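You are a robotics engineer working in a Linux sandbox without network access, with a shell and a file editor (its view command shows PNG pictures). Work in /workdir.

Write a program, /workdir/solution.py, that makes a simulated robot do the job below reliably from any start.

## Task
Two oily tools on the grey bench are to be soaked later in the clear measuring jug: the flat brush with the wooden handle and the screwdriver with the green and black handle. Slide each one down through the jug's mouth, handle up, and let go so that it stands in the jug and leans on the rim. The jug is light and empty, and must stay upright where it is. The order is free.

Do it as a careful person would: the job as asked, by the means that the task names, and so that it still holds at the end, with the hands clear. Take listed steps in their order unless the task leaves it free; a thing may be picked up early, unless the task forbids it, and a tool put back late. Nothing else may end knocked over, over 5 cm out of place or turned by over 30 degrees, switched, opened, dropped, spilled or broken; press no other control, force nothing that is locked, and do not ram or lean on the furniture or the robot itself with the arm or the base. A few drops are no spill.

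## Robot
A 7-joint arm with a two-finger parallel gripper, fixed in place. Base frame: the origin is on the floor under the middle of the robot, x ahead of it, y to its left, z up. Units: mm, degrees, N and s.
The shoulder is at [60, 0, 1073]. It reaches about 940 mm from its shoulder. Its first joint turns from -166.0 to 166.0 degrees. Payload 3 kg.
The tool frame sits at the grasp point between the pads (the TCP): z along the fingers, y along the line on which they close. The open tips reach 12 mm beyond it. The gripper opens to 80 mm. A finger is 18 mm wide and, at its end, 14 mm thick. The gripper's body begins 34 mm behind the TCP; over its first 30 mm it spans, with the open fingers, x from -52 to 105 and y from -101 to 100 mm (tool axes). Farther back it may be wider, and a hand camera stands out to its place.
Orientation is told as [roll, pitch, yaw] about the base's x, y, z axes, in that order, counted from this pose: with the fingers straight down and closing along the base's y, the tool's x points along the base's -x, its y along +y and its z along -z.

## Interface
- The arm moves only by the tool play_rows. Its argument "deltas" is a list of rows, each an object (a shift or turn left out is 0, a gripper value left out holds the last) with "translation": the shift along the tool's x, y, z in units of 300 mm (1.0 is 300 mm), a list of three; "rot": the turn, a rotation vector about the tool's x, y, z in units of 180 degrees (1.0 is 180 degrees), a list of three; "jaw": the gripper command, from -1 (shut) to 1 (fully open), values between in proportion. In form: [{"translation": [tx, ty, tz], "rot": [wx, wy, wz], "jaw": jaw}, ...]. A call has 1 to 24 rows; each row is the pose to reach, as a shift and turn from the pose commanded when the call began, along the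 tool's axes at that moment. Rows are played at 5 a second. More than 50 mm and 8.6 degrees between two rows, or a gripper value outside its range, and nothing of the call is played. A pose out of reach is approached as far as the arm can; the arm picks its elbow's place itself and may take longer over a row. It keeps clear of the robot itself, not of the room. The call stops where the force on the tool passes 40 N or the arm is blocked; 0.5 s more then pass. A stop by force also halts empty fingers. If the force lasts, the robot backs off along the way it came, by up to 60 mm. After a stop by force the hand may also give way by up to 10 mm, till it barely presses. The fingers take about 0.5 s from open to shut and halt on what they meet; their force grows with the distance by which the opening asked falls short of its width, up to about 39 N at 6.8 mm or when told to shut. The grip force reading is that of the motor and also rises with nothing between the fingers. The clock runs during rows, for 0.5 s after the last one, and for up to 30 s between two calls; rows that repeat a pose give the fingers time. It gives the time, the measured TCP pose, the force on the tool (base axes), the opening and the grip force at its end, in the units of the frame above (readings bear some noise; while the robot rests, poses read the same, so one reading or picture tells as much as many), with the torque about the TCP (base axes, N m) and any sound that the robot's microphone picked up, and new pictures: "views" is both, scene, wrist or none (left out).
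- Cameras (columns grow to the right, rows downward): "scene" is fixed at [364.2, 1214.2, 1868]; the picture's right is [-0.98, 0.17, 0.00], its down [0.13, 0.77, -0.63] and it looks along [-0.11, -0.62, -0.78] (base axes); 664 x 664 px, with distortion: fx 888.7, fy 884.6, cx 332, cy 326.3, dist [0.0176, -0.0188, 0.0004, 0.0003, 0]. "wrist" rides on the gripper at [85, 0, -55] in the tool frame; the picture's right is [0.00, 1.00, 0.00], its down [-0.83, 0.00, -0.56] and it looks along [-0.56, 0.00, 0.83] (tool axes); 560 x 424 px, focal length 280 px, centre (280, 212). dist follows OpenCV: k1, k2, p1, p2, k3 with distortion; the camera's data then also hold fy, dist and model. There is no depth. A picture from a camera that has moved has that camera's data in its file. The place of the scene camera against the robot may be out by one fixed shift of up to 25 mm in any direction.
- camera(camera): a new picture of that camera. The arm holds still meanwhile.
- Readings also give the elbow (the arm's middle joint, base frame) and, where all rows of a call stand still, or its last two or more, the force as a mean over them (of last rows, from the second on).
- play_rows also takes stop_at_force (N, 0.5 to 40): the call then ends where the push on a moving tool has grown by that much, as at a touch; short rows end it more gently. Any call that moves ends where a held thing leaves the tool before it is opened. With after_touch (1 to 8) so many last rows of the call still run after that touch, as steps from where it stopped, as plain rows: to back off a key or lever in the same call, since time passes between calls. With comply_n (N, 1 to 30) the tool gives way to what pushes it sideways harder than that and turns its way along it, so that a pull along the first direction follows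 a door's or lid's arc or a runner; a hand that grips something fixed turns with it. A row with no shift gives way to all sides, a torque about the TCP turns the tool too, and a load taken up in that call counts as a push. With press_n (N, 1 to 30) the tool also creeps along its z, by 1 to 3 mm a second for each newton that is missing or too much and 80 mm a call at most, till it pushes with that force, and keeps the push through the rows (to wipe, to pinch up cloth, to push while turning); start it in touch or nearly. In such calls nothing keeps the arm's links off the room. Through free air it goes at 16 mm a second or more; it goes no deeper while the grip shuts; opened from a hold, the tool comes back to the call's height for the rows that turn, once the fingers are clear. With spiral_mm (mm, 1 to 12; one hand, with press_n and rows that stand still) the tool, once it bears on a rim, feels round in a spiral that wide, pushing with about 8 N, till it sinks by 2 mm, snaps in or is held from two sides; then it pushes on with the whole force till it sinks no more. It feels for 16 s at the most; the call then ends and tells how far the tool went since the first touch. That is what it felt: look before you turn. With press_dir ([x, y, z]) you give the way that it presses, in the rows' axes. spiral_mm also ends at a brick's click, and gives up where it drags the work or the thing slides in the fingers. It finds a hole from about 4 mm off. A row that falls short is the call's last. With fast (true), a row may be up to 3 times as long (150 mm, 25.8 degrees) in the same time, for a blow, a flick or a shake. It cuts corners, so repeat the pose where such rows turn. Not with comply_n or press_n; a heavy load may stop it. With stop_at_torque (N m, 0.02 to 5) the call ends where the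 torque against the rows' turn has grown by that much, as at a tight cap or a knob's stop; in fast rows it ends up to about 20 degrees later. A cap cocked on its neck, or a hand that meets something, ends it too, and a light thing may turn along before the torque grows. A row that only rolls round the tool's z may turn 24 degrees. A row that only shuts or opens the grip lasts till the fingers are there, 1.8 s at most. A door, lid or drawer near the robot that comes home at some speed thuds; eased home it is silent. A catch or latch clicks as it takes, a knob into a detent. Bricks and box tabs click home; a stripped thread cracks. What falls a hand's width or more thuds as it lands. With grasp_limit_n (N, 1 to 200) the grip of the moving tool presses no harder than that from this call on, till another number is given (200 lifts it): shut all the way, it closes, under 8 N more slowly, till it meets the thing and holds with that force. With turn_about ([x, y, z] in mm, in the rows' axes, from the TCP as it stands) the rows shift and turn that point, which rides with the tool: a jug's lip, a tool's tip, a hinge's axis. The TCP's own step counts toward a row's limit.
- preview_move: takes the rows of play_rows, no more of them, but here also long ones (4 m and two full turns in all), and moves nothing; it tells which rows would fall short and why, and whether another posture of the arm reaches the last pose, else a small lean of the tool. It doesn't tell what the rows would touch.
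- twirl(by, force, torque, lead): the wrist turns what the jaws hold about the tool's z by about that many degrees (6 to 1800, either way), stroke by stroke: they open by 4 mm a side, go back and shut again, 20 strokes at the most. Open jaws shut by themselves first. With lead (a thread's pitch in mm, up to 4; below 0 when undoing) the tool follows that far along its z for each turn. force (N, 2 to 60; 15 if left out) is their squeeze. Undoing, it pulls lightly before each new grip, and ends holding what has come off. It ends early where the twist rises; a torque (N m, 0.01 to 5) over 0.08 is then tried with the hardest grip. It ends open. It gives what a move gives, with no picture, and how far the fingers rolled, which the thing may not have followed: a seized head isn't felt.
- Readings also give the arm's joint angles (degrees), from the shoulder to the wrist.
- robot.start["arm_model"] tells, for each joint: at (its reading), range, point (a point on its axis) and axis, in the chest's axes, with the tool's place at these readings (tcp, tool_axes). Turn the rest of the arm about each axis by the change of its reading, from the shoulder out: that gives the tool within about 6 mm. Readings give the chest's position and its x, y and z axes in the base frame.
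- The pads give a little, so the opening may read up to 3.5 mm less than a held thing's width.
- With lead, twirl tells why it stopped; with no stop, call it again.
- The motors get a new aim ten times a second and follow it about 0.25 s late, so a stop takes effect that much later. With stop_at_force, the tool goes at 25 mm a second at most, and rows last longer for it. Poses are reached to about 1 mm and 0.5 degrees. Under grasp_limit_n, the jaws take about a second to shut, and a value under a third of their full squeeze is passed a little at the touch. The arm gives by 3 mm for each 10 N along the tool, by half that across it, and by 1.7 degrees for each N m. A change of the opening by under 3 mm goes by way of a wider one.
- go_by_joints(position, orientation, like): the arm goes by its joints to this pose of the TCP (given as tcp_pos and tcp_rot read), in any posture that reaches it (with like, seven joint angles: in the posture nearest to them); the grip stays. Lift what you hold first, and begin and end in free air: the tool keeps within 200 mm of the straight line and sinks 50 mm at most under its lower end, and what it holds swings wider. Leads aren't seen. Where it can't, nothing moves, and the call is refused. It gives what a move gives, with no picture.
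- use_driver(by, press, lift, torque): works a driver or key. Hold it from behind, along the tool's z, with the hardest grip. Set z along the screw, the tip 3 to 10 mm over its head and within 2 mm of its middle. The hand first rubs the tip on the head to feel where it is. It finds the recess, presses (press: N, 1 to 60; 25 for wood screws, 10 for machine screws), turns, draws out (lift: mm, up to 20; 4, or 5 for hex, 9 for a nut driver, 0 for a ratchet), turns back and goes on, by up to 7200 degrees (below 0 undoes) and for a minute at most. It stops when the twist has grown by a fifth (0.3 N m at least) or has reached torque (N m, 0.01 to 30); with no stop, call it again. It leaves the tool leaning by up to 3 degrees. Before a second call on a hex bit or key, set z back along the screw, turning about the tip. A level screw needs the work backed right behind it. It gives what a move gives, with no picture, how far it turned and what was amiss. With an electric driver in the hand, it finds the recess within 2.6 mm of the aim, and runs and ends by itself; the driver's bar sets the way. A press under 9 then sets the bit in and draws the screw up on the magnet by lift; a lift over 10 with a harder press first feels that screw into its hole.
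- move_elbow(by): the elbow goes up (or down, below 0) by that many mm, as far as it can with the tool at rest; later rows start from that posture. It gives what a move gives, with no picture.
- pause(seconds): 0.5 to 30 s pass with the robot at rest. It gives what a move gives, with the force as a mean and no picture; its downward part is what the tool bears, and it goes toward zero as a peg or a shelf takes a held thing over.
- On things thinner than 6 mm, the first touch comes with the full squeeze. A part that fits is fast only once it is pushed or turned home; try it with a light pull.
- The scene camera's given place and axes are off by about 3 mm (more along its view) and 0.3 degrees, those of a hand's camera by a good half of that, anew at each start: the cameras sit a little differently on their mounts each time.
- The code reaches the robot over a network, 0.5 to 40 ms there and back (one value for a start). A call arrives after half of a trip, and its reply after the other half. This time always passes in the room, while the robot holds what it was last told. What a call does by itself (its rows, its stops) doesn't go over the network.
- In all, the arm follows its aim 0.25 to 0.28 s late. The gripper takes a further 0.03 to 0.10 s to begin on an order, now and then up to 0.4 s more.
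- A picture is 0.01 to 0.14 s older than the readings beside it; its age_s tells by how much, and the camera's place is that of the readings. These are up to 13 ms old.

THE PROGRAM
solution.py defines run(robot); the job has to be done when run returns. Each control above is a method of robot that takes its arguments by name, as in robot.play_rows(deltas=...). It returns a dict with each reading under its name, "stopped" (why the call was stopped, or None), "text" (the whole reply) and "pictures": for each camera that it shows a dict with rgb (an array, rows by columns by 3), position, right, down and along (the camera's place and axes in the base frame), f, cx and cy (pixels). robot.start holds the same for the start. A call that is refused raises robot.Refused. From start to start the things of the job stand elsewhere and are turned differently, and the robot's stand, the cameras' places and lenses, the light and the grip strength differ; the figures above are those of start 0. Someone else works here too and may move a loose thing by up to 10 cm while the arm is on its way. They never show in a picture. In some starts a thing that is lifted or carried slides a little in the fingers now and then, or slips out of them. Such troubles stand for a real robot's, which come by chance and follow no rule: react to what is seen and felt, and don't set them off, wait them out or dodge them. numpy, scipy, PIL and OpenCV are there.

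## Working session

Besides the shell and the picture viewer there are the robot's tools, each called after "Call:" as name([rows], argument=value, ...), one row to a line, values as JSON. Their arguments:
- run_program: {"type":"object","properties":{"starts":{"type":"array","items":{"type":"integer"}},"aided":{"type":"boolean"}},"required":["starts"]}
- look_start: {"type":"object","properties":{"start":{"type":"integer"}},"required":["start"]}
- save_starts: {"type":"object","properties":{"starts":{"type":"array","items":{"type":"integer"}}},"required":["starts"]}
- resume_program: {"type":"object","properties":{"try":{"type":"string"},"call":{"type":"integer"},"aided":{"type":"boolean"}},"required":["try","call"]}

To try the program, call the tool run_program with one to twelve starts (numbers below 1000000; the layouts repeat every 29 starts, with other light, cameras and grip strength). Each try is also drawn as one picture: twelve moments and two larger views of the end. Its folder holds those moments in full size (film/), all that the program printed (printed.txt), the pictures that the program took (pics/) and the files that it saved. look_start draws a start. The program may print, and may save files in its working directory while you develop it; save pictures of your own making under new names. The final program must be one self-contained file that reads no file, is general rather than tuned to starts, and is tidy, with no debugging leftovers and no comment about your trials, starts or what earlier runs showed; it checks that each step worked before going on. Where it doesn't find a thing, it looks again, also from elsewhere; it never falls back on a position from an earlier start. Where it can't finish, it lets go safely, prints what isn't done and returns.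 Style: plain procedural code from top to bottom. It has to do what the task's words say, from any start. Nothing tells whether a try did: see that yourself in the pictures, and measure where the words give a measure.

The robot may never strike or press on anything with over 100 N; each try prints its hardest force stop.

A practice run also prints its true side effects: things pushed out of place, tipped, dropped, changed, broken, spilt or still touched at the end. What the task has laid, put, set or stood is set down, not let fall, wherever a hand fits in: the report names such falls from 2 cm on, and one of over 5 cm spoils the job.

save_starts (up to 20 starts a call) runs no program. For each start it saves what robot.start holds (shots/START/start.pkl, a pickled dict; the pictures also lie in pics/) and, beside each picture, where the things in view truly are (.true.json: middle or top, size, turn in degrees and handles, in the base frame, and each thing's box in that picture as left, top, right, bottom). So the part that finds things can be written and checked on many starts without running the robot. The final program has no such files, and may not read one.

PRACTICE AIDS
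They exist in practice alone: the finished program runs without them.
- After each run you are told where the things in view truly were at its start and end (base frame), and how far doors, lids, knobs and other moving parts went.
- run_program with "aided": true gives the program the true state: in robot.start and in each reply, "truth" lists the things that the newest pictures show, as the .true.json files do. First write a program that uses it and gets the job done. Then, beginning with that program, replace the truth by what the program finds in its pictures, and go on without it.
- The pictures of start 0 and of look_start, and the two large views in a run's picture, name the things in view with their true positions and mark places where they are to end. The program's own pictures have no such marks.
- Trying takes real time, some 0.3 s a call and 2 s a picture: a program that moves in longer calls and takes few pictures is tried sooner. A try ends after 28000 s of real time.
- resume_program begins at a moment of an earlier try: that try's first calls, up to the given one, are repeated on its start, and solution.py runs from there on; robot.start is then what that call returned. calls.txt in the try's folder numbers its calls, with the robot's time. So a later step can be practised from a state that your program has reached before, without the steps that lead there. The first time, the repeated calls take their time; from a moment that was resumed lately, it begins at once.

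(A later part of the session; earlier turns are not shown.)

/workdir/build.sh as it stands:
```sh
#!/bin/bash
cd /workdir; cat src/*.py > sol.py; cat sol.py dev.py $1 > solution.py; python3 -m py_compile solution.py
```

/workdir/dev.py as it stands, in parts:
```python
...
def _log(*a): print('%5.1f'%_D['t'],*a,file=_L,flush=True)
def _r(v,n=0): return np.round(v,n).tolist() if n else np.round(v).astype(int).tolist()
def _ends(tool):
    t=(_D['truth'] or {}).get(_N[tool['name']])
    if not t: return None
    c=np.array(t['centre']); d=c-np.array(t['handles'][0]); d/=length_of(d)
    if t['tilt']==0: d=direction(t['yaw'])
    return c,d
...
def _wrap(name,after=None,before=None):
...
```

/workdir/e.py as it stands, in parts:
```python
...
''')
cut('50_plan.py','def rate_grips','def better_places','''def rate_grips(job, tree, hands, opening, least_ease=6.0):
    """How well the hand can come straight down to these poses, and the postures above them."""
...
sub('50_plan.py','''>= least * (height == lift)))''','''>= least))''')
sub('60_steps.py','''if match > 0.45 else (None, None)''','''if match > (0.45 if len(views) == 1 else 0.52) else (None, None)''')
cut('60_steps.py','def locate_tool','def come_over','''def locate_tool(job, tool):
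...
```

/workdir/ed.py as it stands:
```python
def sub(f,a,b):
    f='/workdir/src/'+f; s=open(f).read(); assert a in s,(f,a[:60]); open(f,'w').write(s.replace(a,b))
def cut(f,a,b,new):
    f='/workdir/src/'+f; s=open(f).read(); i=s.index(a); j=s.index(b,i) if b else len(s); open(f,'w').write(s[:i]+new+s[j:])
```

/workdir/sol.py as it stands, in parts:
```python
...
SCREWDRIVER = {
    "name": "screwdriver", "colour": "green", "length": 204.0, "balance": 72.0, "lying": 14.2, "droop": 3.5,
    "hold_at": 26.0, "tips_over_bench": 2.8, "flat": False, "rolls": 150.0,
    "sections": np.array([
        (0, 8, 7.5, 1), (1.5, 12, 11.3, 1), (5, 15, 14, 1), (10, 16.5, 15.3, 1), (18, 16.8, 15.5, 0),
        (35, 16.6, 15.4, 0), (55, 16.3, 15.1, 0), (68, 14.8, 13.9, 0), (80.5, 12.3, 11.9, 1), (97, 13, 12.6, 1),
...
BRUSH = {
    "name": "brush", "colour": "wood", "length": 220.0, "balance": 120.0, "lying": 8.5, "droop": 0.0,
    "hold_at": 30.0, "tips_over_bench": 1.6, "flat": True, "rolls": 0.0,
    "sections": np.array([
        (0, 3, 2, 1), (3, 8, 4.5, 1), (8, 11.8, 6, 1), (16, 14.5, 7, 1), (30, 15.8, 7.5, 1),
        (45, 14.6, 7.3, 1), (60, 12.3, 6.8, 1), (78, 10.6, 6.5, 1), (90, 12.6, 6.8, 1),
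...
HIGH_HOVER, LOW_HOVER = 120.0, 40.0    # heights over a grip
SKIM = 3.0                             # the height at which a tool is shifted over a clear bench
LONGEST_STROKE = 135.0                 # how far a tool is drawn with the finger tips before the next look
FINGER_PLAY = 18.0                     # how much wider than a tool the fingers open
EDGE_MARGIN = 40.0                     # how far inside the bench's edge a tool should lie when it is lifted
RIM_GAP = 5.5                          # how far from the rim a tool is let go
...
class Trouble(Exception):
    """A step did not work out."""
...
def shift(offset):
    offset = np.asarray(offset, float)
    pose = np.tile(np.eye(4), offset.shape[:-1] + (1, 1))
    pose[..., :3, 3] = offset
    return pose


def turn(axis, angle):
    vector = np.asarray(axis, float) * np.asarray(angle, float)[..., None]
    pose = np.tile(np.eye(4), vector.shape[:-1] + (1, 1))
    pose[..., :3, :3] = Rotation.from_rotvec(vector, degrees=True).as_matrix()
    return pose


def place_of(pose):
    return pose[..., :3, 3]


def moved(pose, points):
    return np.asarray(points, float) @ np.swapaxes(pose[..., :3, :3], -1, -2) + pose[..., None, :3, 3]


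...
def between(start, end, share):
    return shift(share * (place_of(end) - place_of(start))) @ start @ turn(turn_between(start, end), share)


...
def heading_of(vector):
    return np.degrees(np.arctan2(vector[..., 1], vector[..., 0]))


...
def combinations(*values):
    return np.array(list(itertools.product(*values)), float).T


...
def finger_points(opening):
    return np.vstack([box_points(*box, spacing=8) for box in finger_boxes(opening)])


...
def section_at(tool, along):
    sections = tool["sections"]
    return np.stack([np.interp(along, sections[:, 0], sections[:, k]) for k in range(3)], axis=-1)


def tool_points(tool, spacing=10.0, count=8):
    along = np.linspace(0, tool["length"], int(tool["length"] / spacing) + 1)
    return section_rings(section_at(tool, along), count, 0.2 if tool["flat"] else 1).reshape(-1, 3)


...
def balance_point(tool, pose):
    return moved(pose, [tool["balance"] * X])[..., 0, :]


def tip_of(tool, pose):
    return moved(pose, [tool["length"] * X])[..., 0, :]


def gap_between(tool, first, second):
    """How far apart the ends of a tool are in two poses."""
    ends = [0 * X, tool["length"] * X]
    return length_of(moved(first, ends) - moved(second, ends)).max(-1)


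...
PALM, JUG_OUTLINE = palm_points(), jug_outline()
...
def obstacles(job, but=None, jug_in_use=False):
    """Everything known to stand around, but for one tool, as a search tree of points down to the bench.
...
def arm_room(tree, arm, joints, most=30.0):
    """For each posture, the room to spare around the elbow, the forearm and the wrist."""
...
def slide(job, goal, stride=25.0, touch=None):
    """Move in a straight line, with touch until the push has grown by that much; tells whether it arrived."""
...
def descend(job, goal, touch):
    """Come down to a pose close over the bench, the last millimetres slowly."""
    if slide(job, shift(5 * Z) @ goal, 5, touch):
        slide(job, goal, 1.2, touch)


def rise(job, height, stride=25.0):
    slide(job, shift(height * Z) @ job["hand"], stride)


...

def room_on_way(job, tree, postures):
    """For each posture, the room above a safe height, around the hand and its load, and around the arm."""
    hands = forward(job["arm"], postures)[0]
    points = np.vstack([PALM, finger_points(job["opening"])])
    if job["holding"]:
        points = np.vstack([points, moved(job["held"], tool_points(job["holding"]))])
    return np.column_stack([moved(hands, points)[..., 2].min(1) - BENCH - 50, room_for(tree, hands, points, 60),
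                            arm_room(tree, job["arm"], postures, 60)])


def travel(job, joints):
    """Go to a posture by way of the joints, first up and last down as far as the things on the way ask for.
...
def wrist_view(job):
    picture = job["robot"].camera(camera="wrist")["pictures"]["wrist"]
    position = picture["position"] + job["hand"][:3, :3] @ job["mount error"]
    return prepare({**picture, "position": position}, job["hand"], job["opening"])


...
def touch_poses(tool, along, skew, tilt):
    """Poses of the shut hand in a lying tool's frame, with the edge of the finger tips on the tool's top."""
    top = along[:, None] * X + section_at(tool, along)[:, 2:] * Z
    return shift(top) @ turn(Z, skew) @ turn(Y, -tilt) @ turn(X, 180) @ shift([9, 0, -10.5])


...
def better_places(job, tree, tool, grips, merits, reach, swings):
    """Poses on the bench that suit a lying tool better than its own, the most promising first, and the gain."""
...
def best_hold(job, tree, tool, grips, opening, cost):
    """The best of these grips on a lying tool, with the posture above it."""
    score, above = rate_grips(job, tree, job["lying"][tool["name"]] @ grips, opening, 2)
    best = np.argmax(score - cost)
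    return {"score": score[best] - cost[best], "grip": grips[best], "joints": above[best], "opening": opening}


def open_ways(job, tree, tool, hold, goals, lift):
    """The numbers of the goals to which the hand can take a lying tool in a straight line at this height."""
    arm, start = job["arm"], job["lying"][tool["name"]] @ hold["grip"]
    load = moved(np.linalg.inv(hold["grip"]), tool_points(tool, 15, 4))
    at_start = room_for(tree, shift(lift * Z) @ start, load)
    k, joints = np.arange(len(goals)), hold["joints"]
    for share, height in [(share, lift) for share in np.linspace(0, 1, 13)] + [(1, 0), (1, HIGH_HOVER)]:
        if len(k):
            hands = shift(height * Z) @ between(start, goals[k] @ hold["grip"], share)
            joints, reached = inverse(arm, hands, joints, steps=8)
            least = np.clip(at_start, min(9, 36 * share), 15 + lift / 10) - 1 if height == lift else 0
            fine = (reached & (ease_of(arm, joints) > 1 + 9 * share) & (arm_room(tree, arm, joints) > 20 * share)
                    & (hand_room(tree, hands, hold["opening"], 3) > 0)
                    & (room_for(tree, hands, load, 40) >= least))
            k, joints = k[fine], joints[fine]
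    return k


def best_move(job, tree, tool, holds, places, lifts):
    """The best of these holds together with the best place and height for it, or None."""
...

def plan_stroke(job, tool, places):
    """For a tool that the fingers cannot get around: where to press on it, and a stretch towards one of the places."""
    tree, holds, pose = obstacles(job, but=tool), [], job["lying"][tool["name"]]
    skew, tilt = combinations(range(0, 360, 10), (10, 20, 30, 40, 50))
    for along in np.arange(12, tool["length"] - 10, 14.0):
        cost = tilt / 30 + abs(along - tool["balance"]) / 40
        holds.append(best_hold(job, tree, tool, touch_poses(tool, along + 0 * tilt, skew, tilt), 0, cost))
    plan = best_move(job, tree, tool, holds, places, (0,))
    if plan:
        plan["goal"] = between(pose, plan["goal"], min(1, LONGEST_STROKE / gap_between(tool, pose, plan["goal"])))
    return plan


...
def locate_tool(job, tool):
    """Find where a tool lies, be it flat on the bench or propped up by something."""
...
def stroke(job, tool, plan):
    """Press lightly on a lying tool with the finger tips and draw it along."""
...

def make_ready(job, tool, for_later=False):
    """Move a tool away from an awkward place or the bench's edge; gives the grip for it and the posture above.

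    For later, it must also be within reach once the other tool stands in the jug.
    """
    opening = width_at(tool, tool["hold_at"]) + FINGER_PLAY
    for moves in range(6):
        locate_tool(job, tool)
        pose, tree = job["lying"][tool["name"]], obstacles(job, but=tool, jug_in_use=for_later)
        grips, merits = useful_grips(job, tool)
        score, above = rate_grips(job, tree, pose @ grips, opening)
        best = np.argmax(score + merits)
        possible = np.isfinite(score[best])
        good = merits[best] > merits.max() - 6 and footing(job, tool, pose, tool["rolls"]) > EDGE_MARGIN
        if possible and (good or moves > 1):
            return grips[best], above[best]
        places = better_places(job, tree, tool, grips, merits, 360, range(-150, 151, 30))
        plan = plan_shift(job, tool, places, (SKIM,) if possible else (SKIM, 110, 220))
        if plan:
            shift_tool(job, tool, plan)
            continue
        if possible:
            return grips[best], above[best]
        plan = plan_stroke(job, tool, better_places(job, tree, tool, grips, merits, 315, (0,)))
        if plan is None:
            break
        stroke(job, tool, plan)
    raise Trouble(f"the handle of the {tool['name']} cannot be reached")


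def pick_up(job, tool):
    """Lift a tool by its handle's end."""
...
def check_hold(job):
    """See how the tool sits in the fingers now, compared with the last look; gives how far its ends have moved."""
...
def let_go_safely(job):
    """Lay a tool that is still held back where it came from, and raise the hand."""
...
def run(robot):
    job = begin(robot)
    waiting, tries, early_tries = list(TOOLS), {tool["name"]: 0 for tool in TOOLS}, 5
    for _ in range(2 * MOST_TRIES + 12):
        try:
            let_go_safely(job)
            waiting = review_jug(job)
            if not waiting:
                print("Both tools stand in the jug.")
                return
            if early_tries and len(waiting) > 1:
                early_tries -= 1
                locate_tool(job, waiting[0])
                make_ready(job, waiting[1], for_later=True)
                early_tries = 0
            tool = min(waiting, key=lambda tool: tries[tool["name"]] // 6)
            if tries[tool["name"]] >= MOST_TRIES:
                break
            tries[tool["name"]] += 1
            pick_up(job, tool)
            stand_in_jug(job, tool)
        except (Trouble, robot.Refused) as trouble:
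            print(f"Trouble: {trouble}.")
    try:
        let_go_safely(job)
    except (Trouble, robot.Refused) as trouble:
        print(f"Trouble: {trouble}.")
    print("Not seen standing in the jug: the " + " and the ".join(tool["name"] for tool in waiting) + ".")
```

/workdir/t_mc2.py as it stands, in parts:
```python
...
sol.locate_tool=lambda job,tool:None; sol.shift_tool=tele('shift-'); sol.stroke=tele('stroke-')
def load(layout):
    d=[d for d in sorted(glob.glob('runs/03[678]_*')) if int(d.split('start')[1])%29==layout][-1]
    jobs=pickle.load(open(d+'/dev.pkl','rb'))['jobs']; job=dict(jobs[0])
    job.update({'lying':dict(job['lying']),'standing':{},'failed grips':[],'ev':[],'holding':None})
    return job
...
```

```bash
cd /workdir && cat runs/044_start417/dev.txt | cut -c1-170 | head -90
```

```text
 75.2  mount [-0.6, -1.8, 2.7]
 75.2  lying screwdriver 0.00 None 
 75.2  lying brush 0.94 ([863, 159], -27) err mid [-5.9, -0.8, 0.5] dir [-0.0, 0.0]
 75.2  jug v0 n1 0.39 [691, 93] -45 err [1.4, 7.3] 5
 84.2 survey [691, 93] v4 t4.1
 84.2  jug v4 n4 0.61 [690, 85] -50 err [0.5, -0.1] 1
 84.2  lying screwdriver 0.81 ([362, -249], 47) err mid [-10.1, 3.9, -3.3] dir [-0.8, -3.5]
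 97.4 survey [411, -196] v8 t3.9
 97.4  lying screwdriver 0.81 ([370, -246], 47) err mid [-2.2, -0.4, -2.8] dir [-0.9, -3.5]
 97.4  free 0.86 flat 0.81 raised [-11.1, -4.0] roll -0 err mid [-2.6, -0.8, -6.4] dir [-0.3, 0.6]
110.8 survey [970, 104] v12 t3.9
110.8  lying brush 0.95 ([864, 160], -27) err mid [-5.9, -0.2, 0.5] dir [-0.3, 0.0]
110.8  free 0.95 flat 0.95 raised [3.2, -1.0] roll -0 err mid [-5.7, -0.0, -1.2] dir [-0.0, -2.4]
110.8  grips [41.6, 40.6, 32.4, 30.7, 27.9, 34.1, 32.5] edge 94 foot 72 t2.0
110.8  DRAG ([816, 251], -57, '120.6', 'lift', 3.0) t0.4
110.8 take brush [14.0, 0.0, 7.0] z [0.26, -0.0, -0.97] D
110.8    planned arm room 2 [13, 83, -2, 34, -10, 52, -135]
124.1  hover v13 0.96 gap 3.7 err mid [-2.5, 1.0, 0.5] dir [-0.2, 0.0]
126.8    low: arm room 6 [12, 86, 0, 28, -12, 55, -135]
128.6    low: arm room 3 [13, 87, -3, 27, -8, 55, -136]
130.3  holding w 29.0
131.4    low: arm room 4 [13, 83, -1, 33, -10, 52, -135]
136.4    low: arm room 53 [24, 76, -7, 45, -9, 57, -96]
137.7    low: arm room 51 [24, 76, -7, 45, -9, 56, -96]
137.7 open; tip [244.1, -20.7, 10.0]
150.3 survey [880, 149] v17 t4.0
150.3  lying brush 0.95 ([814, 252], -58) err mid [-6.3, -0.4, 0.5] dir [0.2, 0.0]
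150.3  free 0.96 flat 0.95 raised [3.1, -1.9] roll 5 err mid [-6.0, -0.4, -2.2] dir [0.3, -2.9]
150.3  grips [41.6, 40.6, 32.4, 30.7, 27.9, 34.1, 32.5] edge 135 foot 125 t2.0
165.5 survey [419, -193] v21 t4.4
165.5  lying screwdriver 0.81 ([371, -246], 47) err mid [-2.1, -0.4, -2.8] dir [-0.5, -3.5]
165.5  free 0.85 flat 0.81 raised [-10.1, -4.2] roll 0 err mid [-2.5, -0.7, -6.7] dir [-0.4, -0.1]
165.5  grips [40.6, 39.3, 33.4, 31.3, 33.2, 32.3] edge 125 foot -27 t2.6
165.5  DRAG ([416, -336], 47, '21.9', 'lift', 3.0) t0.9
165.5 take screwdriver [42.0, 0.0, 0.7] z [-0.2, 0.0, -0.98] U
165.5    planned arm room 60 [-21, 24, -11, 147, -40, 16, -39]
181.3  hover v22 0.87 gap 0.7 err mid [-2.1, 0.1, -2.8] dir [-0.7, -3.5]
183.8    low: arm room 60 [-16, 23, -15, 148, -35, 15, -43]
185.6    low: arm room 60 [-16, 24, -16, 148, -36, 14, -42]
186.9  holding w 32.9
188.0    low: arm room 60 [-16, 24, -16, 148, -36, 15, -43]
192.9    low: arm room 60 [-27, 30, -10, 134, -28, 20, -56]
193.9    stop 76 play_rows stopped in row 2: the force on the tool changed by as much as was asked; the commanded pose now lies on the ro [0.4, 0.9, 0.2]
193.9    low: arm room 60 [-27, 30, -10, 134, -28, 21, -56]
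193.9 open; tip [-135.6, -272.0, 10.1]
206.9 survey [465, -284] v26 t3.8
206.9  lying screwdriver 0.81 ([417, -332], 49) err mid [-1.8, 0.1, -2.7] dir [0.2, -3.5]
206.9  free 0.85 flat 0.81 raised [-9.5, -5.2] roll 0 err mid [-2.2, -0.3, -7.8] dir [0.3, -1.1]
206.9  grips [40.6, 39.5, 33.4, 31.4, 33.2, 32.4] edge 199 foot 79 t2.3
206.9 take screwdriver [26.0, 0.0, 0.8] z [0.69, -0.0, -0.73] D
206.9    planned arm room 60 [-60, 34, 10, 127, 56, 42, 31]
214.4    posture off [-40, 1, 2, 135, 10, 56, -15] [-26, 2, -12, 135, 10, 57, -15]
221.8  hover v27 0.82 gap 2.2 err mid [-2.6, 1.8, -2.8] dir [0.0, -3.5]
224.4    low: arm room 60 [-59, 33, 10, 128, 56, 42, 31]
226.3    low: arm room 60 [-60, 34, 10, 127, 56, 42, 30]
227.7  holding w 31.9
227.7  find_held v28 0.93 gap 3.1 tilt 43.2 [24.6, 0.0, 3.3] err mid [-2.6, 2.7, -4.5] dir [2.0, -1.9]
230.1    stop 99 play_rows stopped in row 9: the held thing left the tool; the commanded pose is now the measured one [0.2, -0.4, 0.7]
230.1 PRINT Trouble: the screwdriver slipped out of the fingers.
242.1 survey [690, 85] v32 t4.1
242.1  jug v32 n4 0.66 [689, 84] -50 err [-1.1, -1.4] 1
242.1  standing brush 0.37 tip [154, 117, -22] lean 23 to -128 err mid [-75.7, -43.8, 33.7] dir [-52.5, 21.5] rim 56.1
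253.7 survey [460, -278] v36 t3.9
253.7  lying screwdriver 0.82 ([417, -339], 51) err mid [-3.6, 2.1, -2.9] dir [1.7, -3.5]
253.7  free 0.86 flat 0.82 raised [-3.8, -7.0] roll -0 err mid [-3.5, 1.5, -10.1] dir [1.5, -5.3]
253.7  grips [40.7, 39.3, 33.4, 31.4, 33.2, 32.4] edge 232 foot 81 t2.4
253.7 take screwdriver [26.0, 0.0, 0.8] z [0.69, -0.0, -0.73] D
253.7    planned arm room 60 [-60, 35, 10, 126, 53, 43, 31]
266.2  hover v37 0.82 gap 1.5 err mid [-2.5, 2.8, -2.8] dir [1.8, -3.5]
268.5    low: arm room 60 [-59, 33, 9, 127, 54, 44, 31]
270.6    low: arm room 60 [-59, 34, 9, 126, 53, 44, 30]
272.0  holding w 32.7
272.0  find_held v38 0.93 gap 6.0 tilt 42.0 [26.0, 0.0, 6.0] err mid [-3.4, 2.0, -4.5] dir [2.2, -2.1]
275.5  find_held v39 0.94 gap 1.9 tilt 41.3 [26.0, 0.0, 6.3] err mid [-3.2, 1.7, -4.6] dir [2.1, -2.1]
275.5  plan 480 ('tip', [-23, 6, 5], 'lean 23 to -15', 'hand tilt 24', 'score 40.6') t0.5
280.7  find_held v40 0.94 gap 4.4 tilt 40.4 [26.3, 0.0, 6.6] err mid [-3.5, 1.7, -3.4] dir [1.5, -0.5]
282.0  jug v40 n1 0.38 [691, 93] -55 err [1.5, 7.4] -4
285.8  jug v40 n1 0.36 [691, 93] -55 err [1.5, 7.4] -4
285.8  find_held v41 0.95 gap 3.3 tilt 40.6 [25.9, 0.0, 7.1] err mid [-2.9, 1.4, -4.3] dir [1.3, -1.8]
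290.4  find_held v42 0.95 gap 3.3 tilt 40.7 [26.1, 0.0, 6.7] err mid [-2.8, 1.3, -3.2] dir [1.8, -0.1]
297.6    stop 141 play_rows stopped in row 12: the force on the tool changed by as much as was asked; the commanded pose now lies on the r [-0.2, 0.9, 0.4]
297.6    slide short 11.4 [12, 28, -7, 115, -20, 17, 40]
297.6 open; tip [-22.1, 5.0, 8.2]
313.1 survey [689, 84] v46 t3.4
313.1  jug v46 n4 0.56 [689, 84] -50 err [-1.1, -1.4] 1
313.1  standing screwdriver 0.91 tip [-38, 11, 2] lean 29 to -16 err mid [-0.3, 1.2, -5.3] dir [-0.0, -5.7] rim -0.3
324.9 survey [878, 151] v50 t3.8
324.9  lying brush 0.96 ([813, 250], -58) err mid [-4.4, -1.7, 0.5] dir [0.4, 0.0]
324.9  free 0.96 flat 0.96 raised [1.4, 0.3] roll 2 err mid [-4.5, -1.8, 0.7] dir [0.5, -0.7]
324.9  grips [33.7, 28.6, 26.9, 25.2, 21.2, 21.2, 17.2] edge 138 foot 124 t1.2
```

```bash
cd /workdir && python3 - <<'EOF'
from ed import *
sub('00_head.py','''LONGEST_STROKE = 135.0                 # how far a tool is drawn with the finger tips before the next look
''','''LONGEST_STROKE = 135.0                 # how far a tool is drawn with the finger tips before the next look
LONGEST_RAKE = 100.0                   # the same with the tip of the other tool
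''')
sub('50_plan.py','''    load = moved(np.linalg.inv(hold["grip"]), tool_points(tool, 15, 4))
''','''    load = np.vstack([moved(np.linalg.inv(hold["grip"]), tool_points(tool, 15, 4)), held_points(job)])
''')
sub('40_move.py','''    points = np.vstack([PALM, finger_points(job["opening"])])
    if job["holding"]:
        points = np.vstack([points, moved(job["held"], tool_points(job["holding"]))])
''','''    points = np.vstack([PALM, finger_points(job["opening"]), held_points(job)])
''')
sub('40_move.py','''def room_on_way(''','''def held_points(job):
    return moved(job["held"], tool_points(job["holding"])) if job["holding"] else np.zeros((0, 3))


def room_on_way(''')
cut('50_plan.py','def plan_stroke',None,'''def cut_short(plan, tool, pose, most):
    """The plan, if there is one, with its goal at most so far from where the tool lies."""
    return plan and {**plan, "goal": between(pose, plan["goal"], min(1, most / gap_between(tool, pose, plan["goal"])))}


def plan_stroke(job, tool, places):
    """For a tool that the fingers cannot get around: where to press on it, and a stretch towards one of the places."""
    tree, holds = obstacles(job, but=tool), []
    skew, tilt = combinations(range(0, 360, 10), (10, 20, 30, 40, 50))
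    for along in np.arange(12, tool["length"] - 10, 14.0):
        cost = tilt / 30 + abs(along - tool["balance"]) / 40
        holds.append(best_hold(job, tree, tool, touch_poses(tool, along + 0 * tilt, skew, tilt), 0, cost))
    return cut_short(best_move(job, tree, tool, holds, places, (0,)), tool, job["lying"][tool["name"]], LONGEST_STROKE)


def plan_rake(job, tool, places):
    """For a tool out of reach: where to set the held tool's tip beside it, and a stretch towards one of the places."""
    tree, pose, (goals, gain) = obstacles(job, but=tool), job["lying"][tool["name"]], places
    along, across, _ = moved(np.linalg.inv(pose), place_of(goals)).T
    heading, spin = combinations(range(0, 360, 15), range(0, 360, 30))
    plans = []
    for side in (1, -1):
        tip = (tool["balance"], side * (section_at(tool, tool["balance"])[1] + 22), 6 - tool["lying"])
        holds = []
        for lean in (15, 30, 45):
            rakes = shift(tip) @ turn(Z, heading) @ turn(Y, 90 - lean) @ turn(X, spin)
            hands = rakes @ shift(-job["holding"]["length"] * X) @ np.linalg.inv(job["held"])
            holds.append(best_hold(job, tree, tool, hands, job["opening"], lean / 10 + 5 * hands[:, 2, 2]))
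        ahead = -side * across > 1.9 * np.abs(along)
        plans.append(best_move(job, tree, tool, holds, (goals[ahead], gain[ahead]), (0,)))
    return cut_short(max(filter(None, plans), key=lambda plan: plan["score"], default=None), tool, pose, LONGEST_RAKE)


''')
sub('60_steps.py','''def make_ready(job, tool, for_later=False):
    """Move a tool away from an awkward place or the bench's edge; gives the grip for it and the posture above.

    For later, it must also be within reach once the other tool stands in the jug.
    """''','''def rake_in(job, tool, places):
    """Draw a tool that the hand cannot reach nearer with the screwdriver's tip, and lay the screwdriver back."""
    name = tool["name"]
    pick_up(job, SCREWDRIVER)
    check_hold(job)
    plan = plan_rake(job, tool, places)
    if plan is None:
        raise Trouble(f"the {name} cannot be drawn nearer")
    hand = job["lying"][name] @ plan["grip"]
    travel(job, plan["joints"])
    if check_hold(job) > 10:
        raise Trouble("the screwdriver slid in the fingers")
    descend(job, hand, touch=3)
    if job["hand"][2, 3] > hand[2, 3] + 5:
        raise Trouble(f"the screwdriver's tip did not get down beside the {name}")
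    job["last seen"][name] = balance_point(tool, plan["goal"])
    slide(job, shift(place_of(plan["goal"]) - place_of(job["lying"][name])) @ job["hand"], 6, touch=6)
    job["lying"][name] = plan["goal"]
    rise(job, HIGH_HOVER)
    let_go_safely(job)


def make_ready(job, tool, for_later=False):
    """Move a tool away from an awkward place or the bench's edge; gives the grip for it and the posture above.

    For later means while the screwdriver is still on the bench: the tool must also be within reach once the
    screwdriver stands in the jug.
    """''')
sub('60_steps.py','''        plan = plan_stroke(job, tool, better_places(job, tree, tool, grips, merits, 315, (0,)))
        if plan is None:
            break
        stroke(job, tool, plan)
''','''        places = better_places(job, tree, tool, grips, merits, 315, (0,))
        plan = plan_stroke(job, tool, places)
        if plan:
            stroke(job, tool, plan)
        elif for_later:
            rake_in(job, tool, places)
        else:
            break
''')
sub('60_steps.py','''                locate_tool(job, waiting[0])
                make_ready(job, waiting[1], for_later=True)
''','''                locate_tool(job, SCREWDRIVER)
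                make_ready(job, BRUSH, for_later=True)
''')
s=open('t_mc2.py').read()
s=s.replace("def load(layout)",'''def rake_in(job,tool,places):
    grip,_=make_ready(job,SCREWDRIVER); p=job['lying'].pop('screwdriver'); job['holding'],job['held']=SCREWDRIVER,np.linalg.inv(grip); job['opening']=32
    plan=plan_rake(job,tool,places); job['holding']=None; job['lying']['screwdriver']=p
    if plan is None: raise Trouble('no rake')
    r=plan['grip']@job['held']
    job['ev'].append('RAKE(lean %.0f, hand tilt %.0f, way %s)'%(np.degrees(np.arccos(-r[2,0])),np.degrees(np.arccos(-plan['grip'][2,2])),np.round(place_of(plan['goal'])-place_of(job['lying']['brush']))[:2])); job['lying']['brush']=plan['goal']
sol.rake_in=rake_in
def load(layout)''')
open('t_mc2.py','w').write(s)
EOF
./build.sh && cp sol_v039.py solution.py && awk 'length>120' sol.py; timeout 570 python3 t_mc2.py mc2_a.txt | cut -c1-230
```

```text
16
(3, 'b', -70, 60) ok MOVED jug r490 a-1 tool r904 a6 h91 shift-s3 RAKE(lean 15, hand tilt 84, way [-95. -32.]) stroke-b0 |
(3, 'b', -25, 60) ok MOVED jug r490 a-1 tool r937 a8 h91 shift-s3 RAKE(lean 45, hand tilt 80, way [-45.   0.]) stroke-b0 |
(3, 'b', 70, 60) ok MOVED jug r490 a-1 tool r904 a13 h91 stroke-b0 stroke-b0 | shift-s3
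(3, 'b', 25, 60) ok MOVED jug r490 a-1 tool r937 a11 h91 shift-s3 RAKE(lean 45, hand tilt 80, way [-45.  -0.]) stroke-b0 |
(7, 'b', -70, 60) ok MOVED jug r661 a4 tool r867 a9 h-125 stroke-b0 shift-b3 | shift-s3
(7, 'b', -70, 95) ok MOVED jug r661 a4 tool r882 a7 h-125 shift-s3 RAKE(lean 15, hand tilt 48, way [-80.  60.]) stroke-b0 shift-b3 |
(11, 'b', -70, 95) ok MOVED jug r636 a8 tool r907 a3 h-31 stroke-b0 shift-b3 | shift-s3
(11, 'b', -25, 60) ok MOVED jug r636 a8 tool r925 a7 h-31 stroke-b0 | shift-s3
(11, 'b', -25, 95) FAIL MOVED jug r636 a8 tool r957 a6 h-31 shift-s3 [early: no rake] | [the handle of the brush cannot be reached]
(11, 'b', 25, 95) ok MOVED jug r636 a8 tool r957 a11 h-31 stroke-b0 | shift-s3
(21, 's', -25, 60) ok | MOVED jug r621 a-3 tool r925 a6 h-174 stroke-s0 shift-s3
(12, 'b', 25, 95) ok MOVED jug r664 a2 tool r943 a14 h145 shift-s3 shift-s3 RAKE(lean 30, hand tilt 53, way [-45. -45.]) shift-b220 | shift-b3
(24, 'b', -25, 60) ok MOVED jug r601 a5 tool r928 a4 h55 stroke-b0 | shift-s3
(24, 'b', -25, 95) ok MOVED jug r601 a5 tool r960 a4 h55 shift-s3 RAKE(lean 30, hand tilt 83, way [-45.  45.]) stroke-b0 |
(28, 'b', -25, 95) ok MOVED jug r547 a1 tool r971 a8 h-1 shift-b3 | shift-s3
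(11, 'b', -33, 58) ok MOVED jug r636 a8 tool r919 a7 h-31 stroke-b0 | shift-s3
15 of 16
```

```bash
cd /workdir && cat > x_rake.py <<'EOF'

_F={'raked':0}
for _n in ('plan_shift','plan_stroke'):
    def _mk(f): return lambda job,tool,*a: None if tool is BRUSH and not _F['raked'] else f(job,tool,*a)
    globals()[_n]=_mk(globals()[_n])
def _pr(r,t,job,tool,places):
    _F['raked']+=1
    if r: k=r['grip']@job['held']; _log(' RAKE from',_r(place_of(job['lying']['brush'])[:2]),_r(heading_of(job['lying']['brush'][:3,0])),'to',_r(place_of(r['goal'])[:2]),'lean %.0f hand tilt %.0f'%(np.degrees(np.arccos(-k[2,0])),np.degrees(np.arccos(-r['grip'][2,2]))),'t%.1f'%t)
    else: _log(' RAKE none')
_wrap('plan_rake',_pr)
def _dn(r,t,job,goal,touch):
    if job['holding'] and touch==3:
        wrist_view(job); e=_ends(SCREWDRIVER); _log('  rake tip model',_r(tip_of(SCREWDRIVER,job['hand']@job['held'])),'true',e and _r(e[0]+102*e[1]),'arm room %.0f'%arm_room(obstacles(job),job['arm'],job['joints'],60)[0])
_wrap('descend',_dn)
EOF
./build.sh x_rake.py
```

```text
(no output)
```

Call:
run_program(starts=[467,471,475,476,488,492], aided=true)

```text
start 467: the program ran to its end; ended at 444 s after 258 calls; force stops 0; side effects: none; picture: runs/045_start467/film.png
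truly, at the start (base frame, mm): chip brush middle [928.0, 140.0, 738.0], turned 91.0 degrees; measuring jug middle [550.0, -21.0, 802.0], turned -82.0 degrees; cross screwdriver middle [380.0, -166.0, 745.0], turned 176.0 degrees
truly, at the end (base frame, mm): chip brush middle [532.0, 32.0, 840.0], turned -59.0 degrees; measuring jug middle [550.0, -21.0, 802.0], turned -82.0 degrees; cross screwdriver middle [551.0, -4.0, 824.0], turned -153.0 degrees; milled heart middle [685.0, -143.0, 743.0], turned -138.0 degrees; aluminium blank middle [529.0, -263.0, 771.0], turned -135.0 degrees; parts tray middle [686.0, -141.0, 739.0], turned -134.0 degrees; milled heart middle [732.0, -96.0, 743.0], turned -131.0 degrees; aluminium blank middle [564.0, -299.0, 771.0], turned -135.0 degrees; aluminium blank middle [469.0, -323.0, 771.0], turned -135.0 degrees; blank rack middle [516.0, -311.0, 741.0], turned -135.0 degrees
truly, parts that move: light switch turns from 0 (shut) to 60 (open) degrees: 60 at the start, 60 to 60 on the way, 60 at the end; main switch turns from 0 (shut) to 90 (open) degrees: 90 at the start, 90 to 90 on the way, 90 at the end; vice switch turns from 0 (shut) to 60 (open) degrees: 0 at the start, 0 to 0 on the way, 0 at the end; program switch turns from 0 (shut) to 60 (open) degrees: 0 at the start, 0 to 0 on the way, 0 at the end; table button slides from 0 (shut) to 4 (open) mm: -0 at the start, -0 to -0 on the way, -0 at the end
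Trouble: the screwdriver slipped out of the fingers.
Both tools stand in the jug.

start 471: the program ran to its end; ended at 545 s after 338 calls; force stops 0; side effects: none; picture: runs/045_start471/film.png
truly, at the start (base frame, mm): chip brush middle [885.0, 194.0, 738.0], turned -125.0 degrees; measuring jug middle [712.0, 52.0, 802.0], turned 120.0 degrees; cross screwdriver middle [468.0, -107.0, 745.0], turned -30.0 degrees; aluminium blank middle [565.0, -307.0, 771.0], turned -135.0 degrees; aluminium blank middle [505.0, -367.0, 771.0], turned -135.0 degrees; light switch middle [370.0, -448.0, 782.0], turned to 60.0 degrees (shut 0.0, open 60.0)
truly, at the end (base frame, mm): chip brush middle [730.0, 77.0, 841.0], turned -105.0 degrees; measuring jug middle [712.0, 52.0, 802.0], turned 120.0 degrees; cross screwdriver middle [726.0, 42.0, 822.0], turned 161.0 degrees; milled heart middle [769.0, -140.0, 743.0], turned -131.0 degrees; milled heart middle [722.0, -187.0, 743.0], turned -138.0 degrees; parts tray middle [723.0, -185.0, 739.0], turned -134.0 degrees; aluminium blank middle [565.0, -307.0, 771.0], turned -135.0 degrees
truly, parts that move: light switch turns from 0 (shut) to 60 (open) degrees: 60 at the start, 60 to 60 on the way, 60 at the end; main switch turns from 0 (shut) to 90 (open) degrees: 90 at the start, 90 to 90 on the way, 90 at the end
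Trouble: the screwdriver slipped out of the fingers.
Trouble: the screwdriver slipped out of the fingers.
Trouble: the brush no longer lies where it lay.
Trouble: the brush slipped out of the fingers.
Both tools stand in the jug.

start 475: the program ran to its end; ended at 449 s after 253 calls; force stops 0; side effects: none; picture: runs/045_start475/film.png
truly, at the start (base frame, mm): chip brush middle [915.0, 133.0, 738.0], turned -30.0 degrees; measuring jug middle [699.0, 74.0, 802.0], turned -51.0 degrees; cross screwdriver middle [441.0, -169.0, 745.0], turned 48.0 degrees; aluminium blank middle [584.0, -279.0, 771.0], turned -135.0 degrees; aluminium blank middle [644.0, -219.0, 771.0], turned -135.0 degrees; aluminium blank middle [679.0, -254.0, 771.0], turned -135.0 degrees; blank rack middle [631.0, -267.0, 741.0], turned -135.0 degrees; light switch middle [405.0, -483.0, 782.0], turned to 60.0 degrees (shut 0.0, open 60.0)
truly, at the end (base frame, mm): chip brush middle [690.0, 125.0, 841.0], turned -89.0 degrees; measuring jug middle [699.0, 74.0, 802.0], turned -51.0 degrees; cross screwdriver middle [694.0, 85.0, 824.0], turned -177.0 degrees; milled heart middle [801.0, -99.0, 743.0], turned -138.0 degrees; milled heart middle [847.0, -52.0, 743.0], turned -131.0 degrees; parts tray middle [801.0, -97.0, 739.0], turned -134.0 degrees; aluminium blank middle [644.0, -219.0, 771.0], turned -135.0 degrees; aluminium blank middle [679.0, -254.0, 771.0], turned -135.0 degrees
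truly, parts that move: light switch turns from 0 (shut) to 60 (open) degrees: 60 at the start, 60 to 60 on the way, 60 at the end; main switch turns from 0 (shut) to 90 (open) degrees: 90 at the start, 90 to 90 on the way, 90 at the end; vice switch turns from 0 (shut) to 60 (open) degrees: 0 at the start, 0 to 0 on the way, 0 at the end; program switch turns from 0 (shut) to 60 (open) degrees: 0 at the start, 0 to 0 on the way, 0 at the end; table button slides from 0 (shut) to 4 (open) mm: -0 at the start, -0 to -0 on the way, -0 at the end; reset button slides from 0 (shut) to 4 (open) mm: -0 at the start, -0 to -0 on the way, -0 at the end; stop button slides from 0 (shut) to 4 (open) mm: -0 at the start, -0 to -0 on the way, -0 at the end
Trouble: the screwdriver no longer lies where it lay.
Both tools stand in the jug.

start 476: the program ran to its end; ended at 455 s after 259 calls; force stops 0; side effects: none; picture: runs/045_start476/film.png
truly, at the start (base frame, mm): chip brush middle [906.0, 162.0, 738.0], turned 145.0 degrees; measuring jug middle [734.0, 39.0, 802.0], turned 45.0 degrees; cross screwdriver middle [518.0, 30.0, 745.0], turned 45.0 degrees
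truly, at the end (base frame, mm): chip brush middle [740.0, 66.0, 842.0], turned -119.0 degrees; measuring jug middle [734.0, 39.0, 802.0], turned 45.0 degrees; cross screwdriver middle [729.0, 29.0, 824.0], turned 148.0 degrees; milled heart middle [810.0, -89.0, 743.0], turned -138.0 degrees; aluminium blank middle [654.0, -209.0, 771.0], turned -135.0 degrees; parts tray middle [811.0, -87.0, 739.0], turned -134.0 degrees; milled heart middle [857.0, -42.0, 743.0], turned -131.0 degrees; aluminium blank middle [689.0, -244.0, 771.0], turned -135.0 degrees; aluminium blank middle [594.0, -269.0, 771.0], turned -135.0 degrees; blank rack middle [641.0, -257.0, 741.0], turned -135.0 degrees
truly, parts that move: light switch turns from 0 (shut) to 60 (open) degrees: 60 at the start, 60 to 60 on the way, 60 at the end; main switch turns from 0 (shut) to 90 (open) degrees: 90 at the start, 90 to 90 on the way, 90 at the end; vice switch turns from 0 (shut) to 60 (open) degrees: 0 at the start, 0 to 0 on the way, 0 at the end; program switch turns from 0 (shut) to 60 (open) degrees: 0 at the start, 0 to 0 on the way, 0 at the end; table button slides from 0 (shut) to 4 (open) mm: -0 at the start, -0 to -0 on the way, -0 at the end
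Both tools stand in the jug.

start 488: the program ran to its end; ended at 629 s after 371 calls; force stops 0; side effects: none; picture: runs/045_start488/film.png
truly, at the start (base frame, mm): chip brush middle [925.0, 86.0, 738.0], turned 55.0 degrees; measuring jug middle [651.0, 42.0, 802.0], turned -117.0 degrees; cross screwdriver middle [360.0, -257.0, 745.0], turned -121.0 degrees
truly, at the end (base frame, mm): chip brush middle [649.0, 94.0, 841.0], turned -75.0 degrees; measuring jug middle [651.0, 42.0, 802.0], turned -117.0 degrees; cross screwdriver middle [661.0, 58.0, 824.0], turned -162.0 degrees; milled heart middle [736.0, -108.0, 743.0], turned -131.0 degrees; milled heart middle [690.0, -155.0, 743.0], turned -138.0 degrees; parts tray middle [690.0, -153.0, 739.0], turned -134.0 degrees; aluminium blank middle [533.0, -275.0, 771.0], turned -135.0 degrees
truly, parts that move: light switch turns from 0 (shut) to 60 (open) degrees: 60 at the start, 60 to 60 on the way, 60 at the end; main switch turns from 0 (shut) to 90 (open) degrees: 90 at the start, 90 to 90 on the way, 90 at the end; vice switch turns from 0 (shut) to 60 (open) degrees: 0 at the start, 0 to 0 on the way, 0 at the end; program switch turns from 0 (shut) to 60 (open) degrees: 0 at the start, 0 to 0 on the way, 0 at the end; table button slides from 0 (shut) to 4 (open) mm: -0 at the start, -0 to -0 on the way, -0 at the end
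Trouble: the screwdriver slid in the fingers.
Trouble: the brush slipped out of the fingers.
Trouble: the brush no longer lies where it lay.
Trouble: the brush slipped out of the fingers.
Trouble: the brush slipped out of the fingers.
Both tools stand in the jug.

start 492: the program ran to its end; ended at 277 s after 166 calls; force stops 0; side effects: none; picture: runs/045_start492/film.png
truly, at the start (base frame, mm): chip brush middle [925.0, 151.0, 738.0], turned -1.0 degrees; measuring jug middle [600.0, 23.0, 802.0], turned 120.0 degrees; cross screwdriver middle [436.0, -268.0, 745.0], turned -141.0 degrees; aluminium blank middle [501.0, -362.0, 771.0], turned -135.0 degrees; light switch middle [441.0, -448.0, 782.0], turned to 60.0 degrees (shut 0.0, open 60.0); aluminium blank middle [561.0, -301.0, 771.0], turned -135.0 degrees; vice switch middle [391.0, -497.0, 782.0], turned to 0.0 degrees (shut 0.0, open 60.0); aluminium blank middle [597.0, -337.0, 771.0], turned -135.0 degrees; blank rack middle [549.0, -349.0, 741.0], turned -135.0 degrees; main switch middle [491.0, -502.0, 795.0], turned to 90.0 degrees (shut 0.0, open 90.0)
truly, at the end (base frame, mm): chip brush middle [616.0, 49.0, 840.0], turned -85.0 degrees; measuring jug middle [600.0, 23.0, 802.0], turned 120.0 degrees; cross screwdriver middle [610.0, 6.0, 824.0], turned 167.0 degrees; milled heart middle [718.0, -181.0, 743.0], turned -138.0 degrees; parts tray middle [718.0, -179.0, 739.0], turned -134.0 degrees; aluminium blank middle [561.0, -301.0, 771.0], turned -135.0 degrees; milled heart middle [765.0, -135.0, 743.0], turned -131.0 degrees; aluminium blank middle [597.0, -337.0, 771.0], turned -135.0 degrees; aluminium blank middle [501.0, -362.0, 771.0],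 turned -135.0 degrees; blank rack middle [549.0, -349.0, 741.0], turned -135.0 degrees
truly, parts that move: light switch turns from 0 (shut) to 60 (open) degrees: 60 at the start, 60 to 60 on the way, 60 at the end; vice switch turns from 0 (shut) to 60 (open) degrees: 0 at the start, 0 to 0 on the way, 0 at the end; main switch turns from 0 (shut) to 90 (open) degrees: 90 at the start, 90 to 90 on the way, 90 at the end
Trouble: the screwdriver no longer lies where it lay.
Both tools stand in the jug.
```

```bash
cd /workdir && for d in runs/045_*; do echo == $d; grep -E "RAKE|rake tip|PRINT|JUG MOVED|lying brush|STROKE|REFUSED|posture off|short" $d/dev.txt | cut -c1-130 | head -14; done
```

```text
== runs/045_start467
  0.0  lying brush 0.92 ([937, 33], 91) err mid [2.5, -7.0, 0.5] dir [-0.0, 0.0]
 42.5  lying brush 0.95 ([931, 28], 91) err mid [-2.0, -0.5, 0.5] dir [0.2, 0.0]
129.8  RAKE from [931, 28] 91 to [841, 28] lean 15 hand tilt 58 t0.4
147.0   rake tip model [981, 149, 736] true [971, 150, 734] arm room 60
185.3  lying brush 0.95 ([909, 31], 111) err mid [-2.7, 0.5, 0.5] dir [0.6, 0.0]
185.3  STROKE ([819, 31], 111, '122.3', 'lift', 0) t0.6
211.3    slide short 6.4 [14, 75, -3, 47, -18, 47, -116]
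228.5  lying brush 0.95 ([822, 33], 111) err mid [-3.2, -1.8, 0.5] dir [-0.4, 0.0]
268.9 PRINT Trouble: the screwdriver slipped out of the fingers.
340.1    slide short 8.9 [-10, 10, 16, 139, 87, 10, -108]
369.9  lying brush 0.95 ([822, 33], 111) err mid [-3.1, -1.9, 0.5] dir [-0.4, 0.0]
426.1    slide short 10.4 [-10, 11, 4, 128, 31, 68, -144]
443.9 PRINT Both tools stand in the jug.
== runs/045_start471
  0.0  lying brush 0.91 ([960, 296], -126) err mid [-16.7, 0.4, 0.5] dir [-1.0, 0.0]
 39.4  lying brush 0.95 ([951, 286], -125) err mid [-3.5, 1.1, 0.5] dir [-0.3, 0.0]
131.8  RAKE from [951, 286] -125 to [857, 318] lean 15 hand tilt 41 t0.5
134.7 PRINT Trouble: the screwdriver slipped out of the fingers.
171.6  lying brush 0.95 ([952, 286], -125) err mid [-3.8, 1.3, 0.5] dir [-0.1, 0.0]
171.6  STROKE ([823, 329], -125, '29.2', 'lift', 0) t0.8
190.7    slide short 7.0 [19, 77, -6, 45, -27, 42, -108]
206.9  lying brush 0.95 ([824, 328], -125) err mid [-3.7, 1.0, 0.5] dir [-0.2, 0.0]
247.3  lying brush 0.95 ([706, 338], -66) err mid [-2.6, -0.1, 0.5] dir [0.3, 0.0]
285.0 PRINT Trouble: the screwdriver slipped out of the fingers.
319.4    posture off [32, 1, -34, 155, -98, 29, -39] [17, 1, -19, 155, -98, 29, -39]
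362.3    slide short 9.9 [4, 32, -2, 105, -9, 28, 25]
392.7  lying brush 0.95 ([707, 339], -66) err mid [-3.6, 0.4, 0.5] dir [0.3, 0.0]
408.2 PRINT Trouble: the brush no longer lies where it lay.
== runs/045_start475
  0.0  lying brush 0.94 ([816, 187], -31) err mid [-2.3, -4.0, 0.5] dir [-0.6, 0.0]
 38.4  lying brush 0.95 ([817, 191], -30) err mid [-3.8, 0.1, 0.5] dir [-0.5, 0.0]
124.6  RAKE from [817, 191] -30 to [772, 146] lean 15 hand tilt 50 t0.4
139.2   rake tip model [943, 168, 737] true [933, 176, 737] arm room 47
172.7  lying brush 0.95 ([793, 133], -18) err mid [-3.6, -0.0, 0.5] dir [-0.3, 0.0]
221.1  lying brush 0.96 ([783, 275], -48) err mid [-3.7, -0.3, 0.5] dir [0.3, 0.0]
249.1 PRINT Trouble: the screwdriver no longer lies where it lay.
357.4    slide short 10.2 [9, 28, -2, 115, -8, 14, 14]
385.1  lying brush 0.95 ([782, 275], -48) err mid [-4.4, -0.7, 0.5] dir [0.5, 0.0]
433.1    slide short 10.2 [-4, 27, 9, 107, 43, 52, -115]
448.7 PRINT Both tools stand in the jug.
== runs/045_start476
  0.0  lying brush 0.93 ([1007, 86], 145) err mid [-15.8, 4.7, 0.5] dir [0.2, 0.0]
 38.3  lying brush 0.96 ([997, 97], 144) err mid [-2.2, -0.2, 0.5] dir [-0.5, 0.0]
126.1  RAKE from [997, 97] 144 to [952, 52] lean 15 hand tilt 50 t0.4
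144.9   rake tip model [926, 203, 737] true [915, 199, 736] arm room 60
179.4  lying brush 0.96 ([997, 107], 167) err mid [-4.6, -1.5, 0.5] dir [-0.1, 0.0]
179.4  STROKE ([869, 149], 167, '26.9', 'lift', 0) t0.7
199.8    slide short 5.6 [25, 73, -10, 55, -50, 59, -65]
216.1  lying brush 0.96 ([873, 148], 167) err mid [-5.9, -1.5, 0.5] dir [0.2, 0.0]
265.8  lying brush 0.95 ([661, 218], -134) err mid [-5.9, -0.8, 0.5] dir [-0.5, 0.0]
324.3    slide short 9.3 [19, 33, -20, 110, -36, 12, 68]
354.6  lying brush 0.96 ([659, 217], -133) err mid [-3.9, -1.7, 0.5] dir [-0.4, 0.0]
395.0  lying brush 0.96 ([707, 219], -133) err mid [-5.8, 0.3, 0.5] dir [0.1, 0.0]
440.2    slide short 12.2 [-7, 29, 10, 106, 49, 35, -98]
455.4 PRINT Both tools stand in the jug.
== runs/045_start488
  0.0  lying brush 0.94 ([854, -3], 55) err mid [-3.4, 5.9, 0.5] dir [-0.5, 0.0]
 39.1  lying brush 0.94 ([859, -7], 55) err mid [-4.0, 1.0, 0.5] dir [-0.1, 0.0]
123.3  RAKE from [859, -7] 55 to [788, 64] lean 15 hand tilt 41 t0.4
131.8 PRINT Trouble: the screwdriver slid in the fingers.
183.9  lying brush 0.94 ([859, -7], 55) err mid [-4.0, 1.0, 0.5] dir [-0.0, 0.0]
222.3  lying brush 0.94 ([859, -49], 54) err mid [-4.4, 0.9, 0.5] dir [0.3, 0.0]
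284.1    slide short 11.2 [2, 23, 5, 123, 10, 11, -19]
311.1  lying brush 0.94 ([860, -50], 54) err mid [-4.5, 0.8, 0.5] dir [0.4, 0.0]
342.0    posture off [-6, 33, 3, 81, 43, 67, -11] [-2, 40, 0, 76, 37, 57, 26]
342.0 PRINT Trouble: the brush slipped out of the fingers.
364.1  lying brush 0.95 ([893, -165], 106) err mid [-3.5, -0.2, 0.5] dir [0.0, 0.0]
374.4  lying brush 0.94 ([893, -165], 106) err mid [-3.5, 0.1, 0.5] dir [0.2, 0.0]
395.3 PRINT Trouble: the brush no longer lies where it lay.
421.8  lying brush 0.93 ([893, -165], 106) err mid [-3.8, 0.2, 0.5] dir [0.5, 0.0]
== runs/045_start492
  0.0  lying brush 0.95 ([811, 158], 0) err mid [-3.7, 7.4, 0.5] dir [1.0, 0.0]
 35.1  lying brush 0.96 ([810, 151], 0) err mid [-4.6, -1.0, 0.5] dir [0.6, 0.0]
 72.4 PRINT Trouble: the screwdriver no longer lies where it lay.
183.5    slide short 9.4 [35, 22, -37, 138, -19, -8, 38]
214.6  lying brush 0.95 ([810, 151], -1) err mid [-5.1, -1.0, 0.5] dir [0.5, 0.0]
262.5    slide short 14.0 [-18, 23, 7, 119, 62, 78, 30]
277.2 PRINT Both tools stand in the jug.
```

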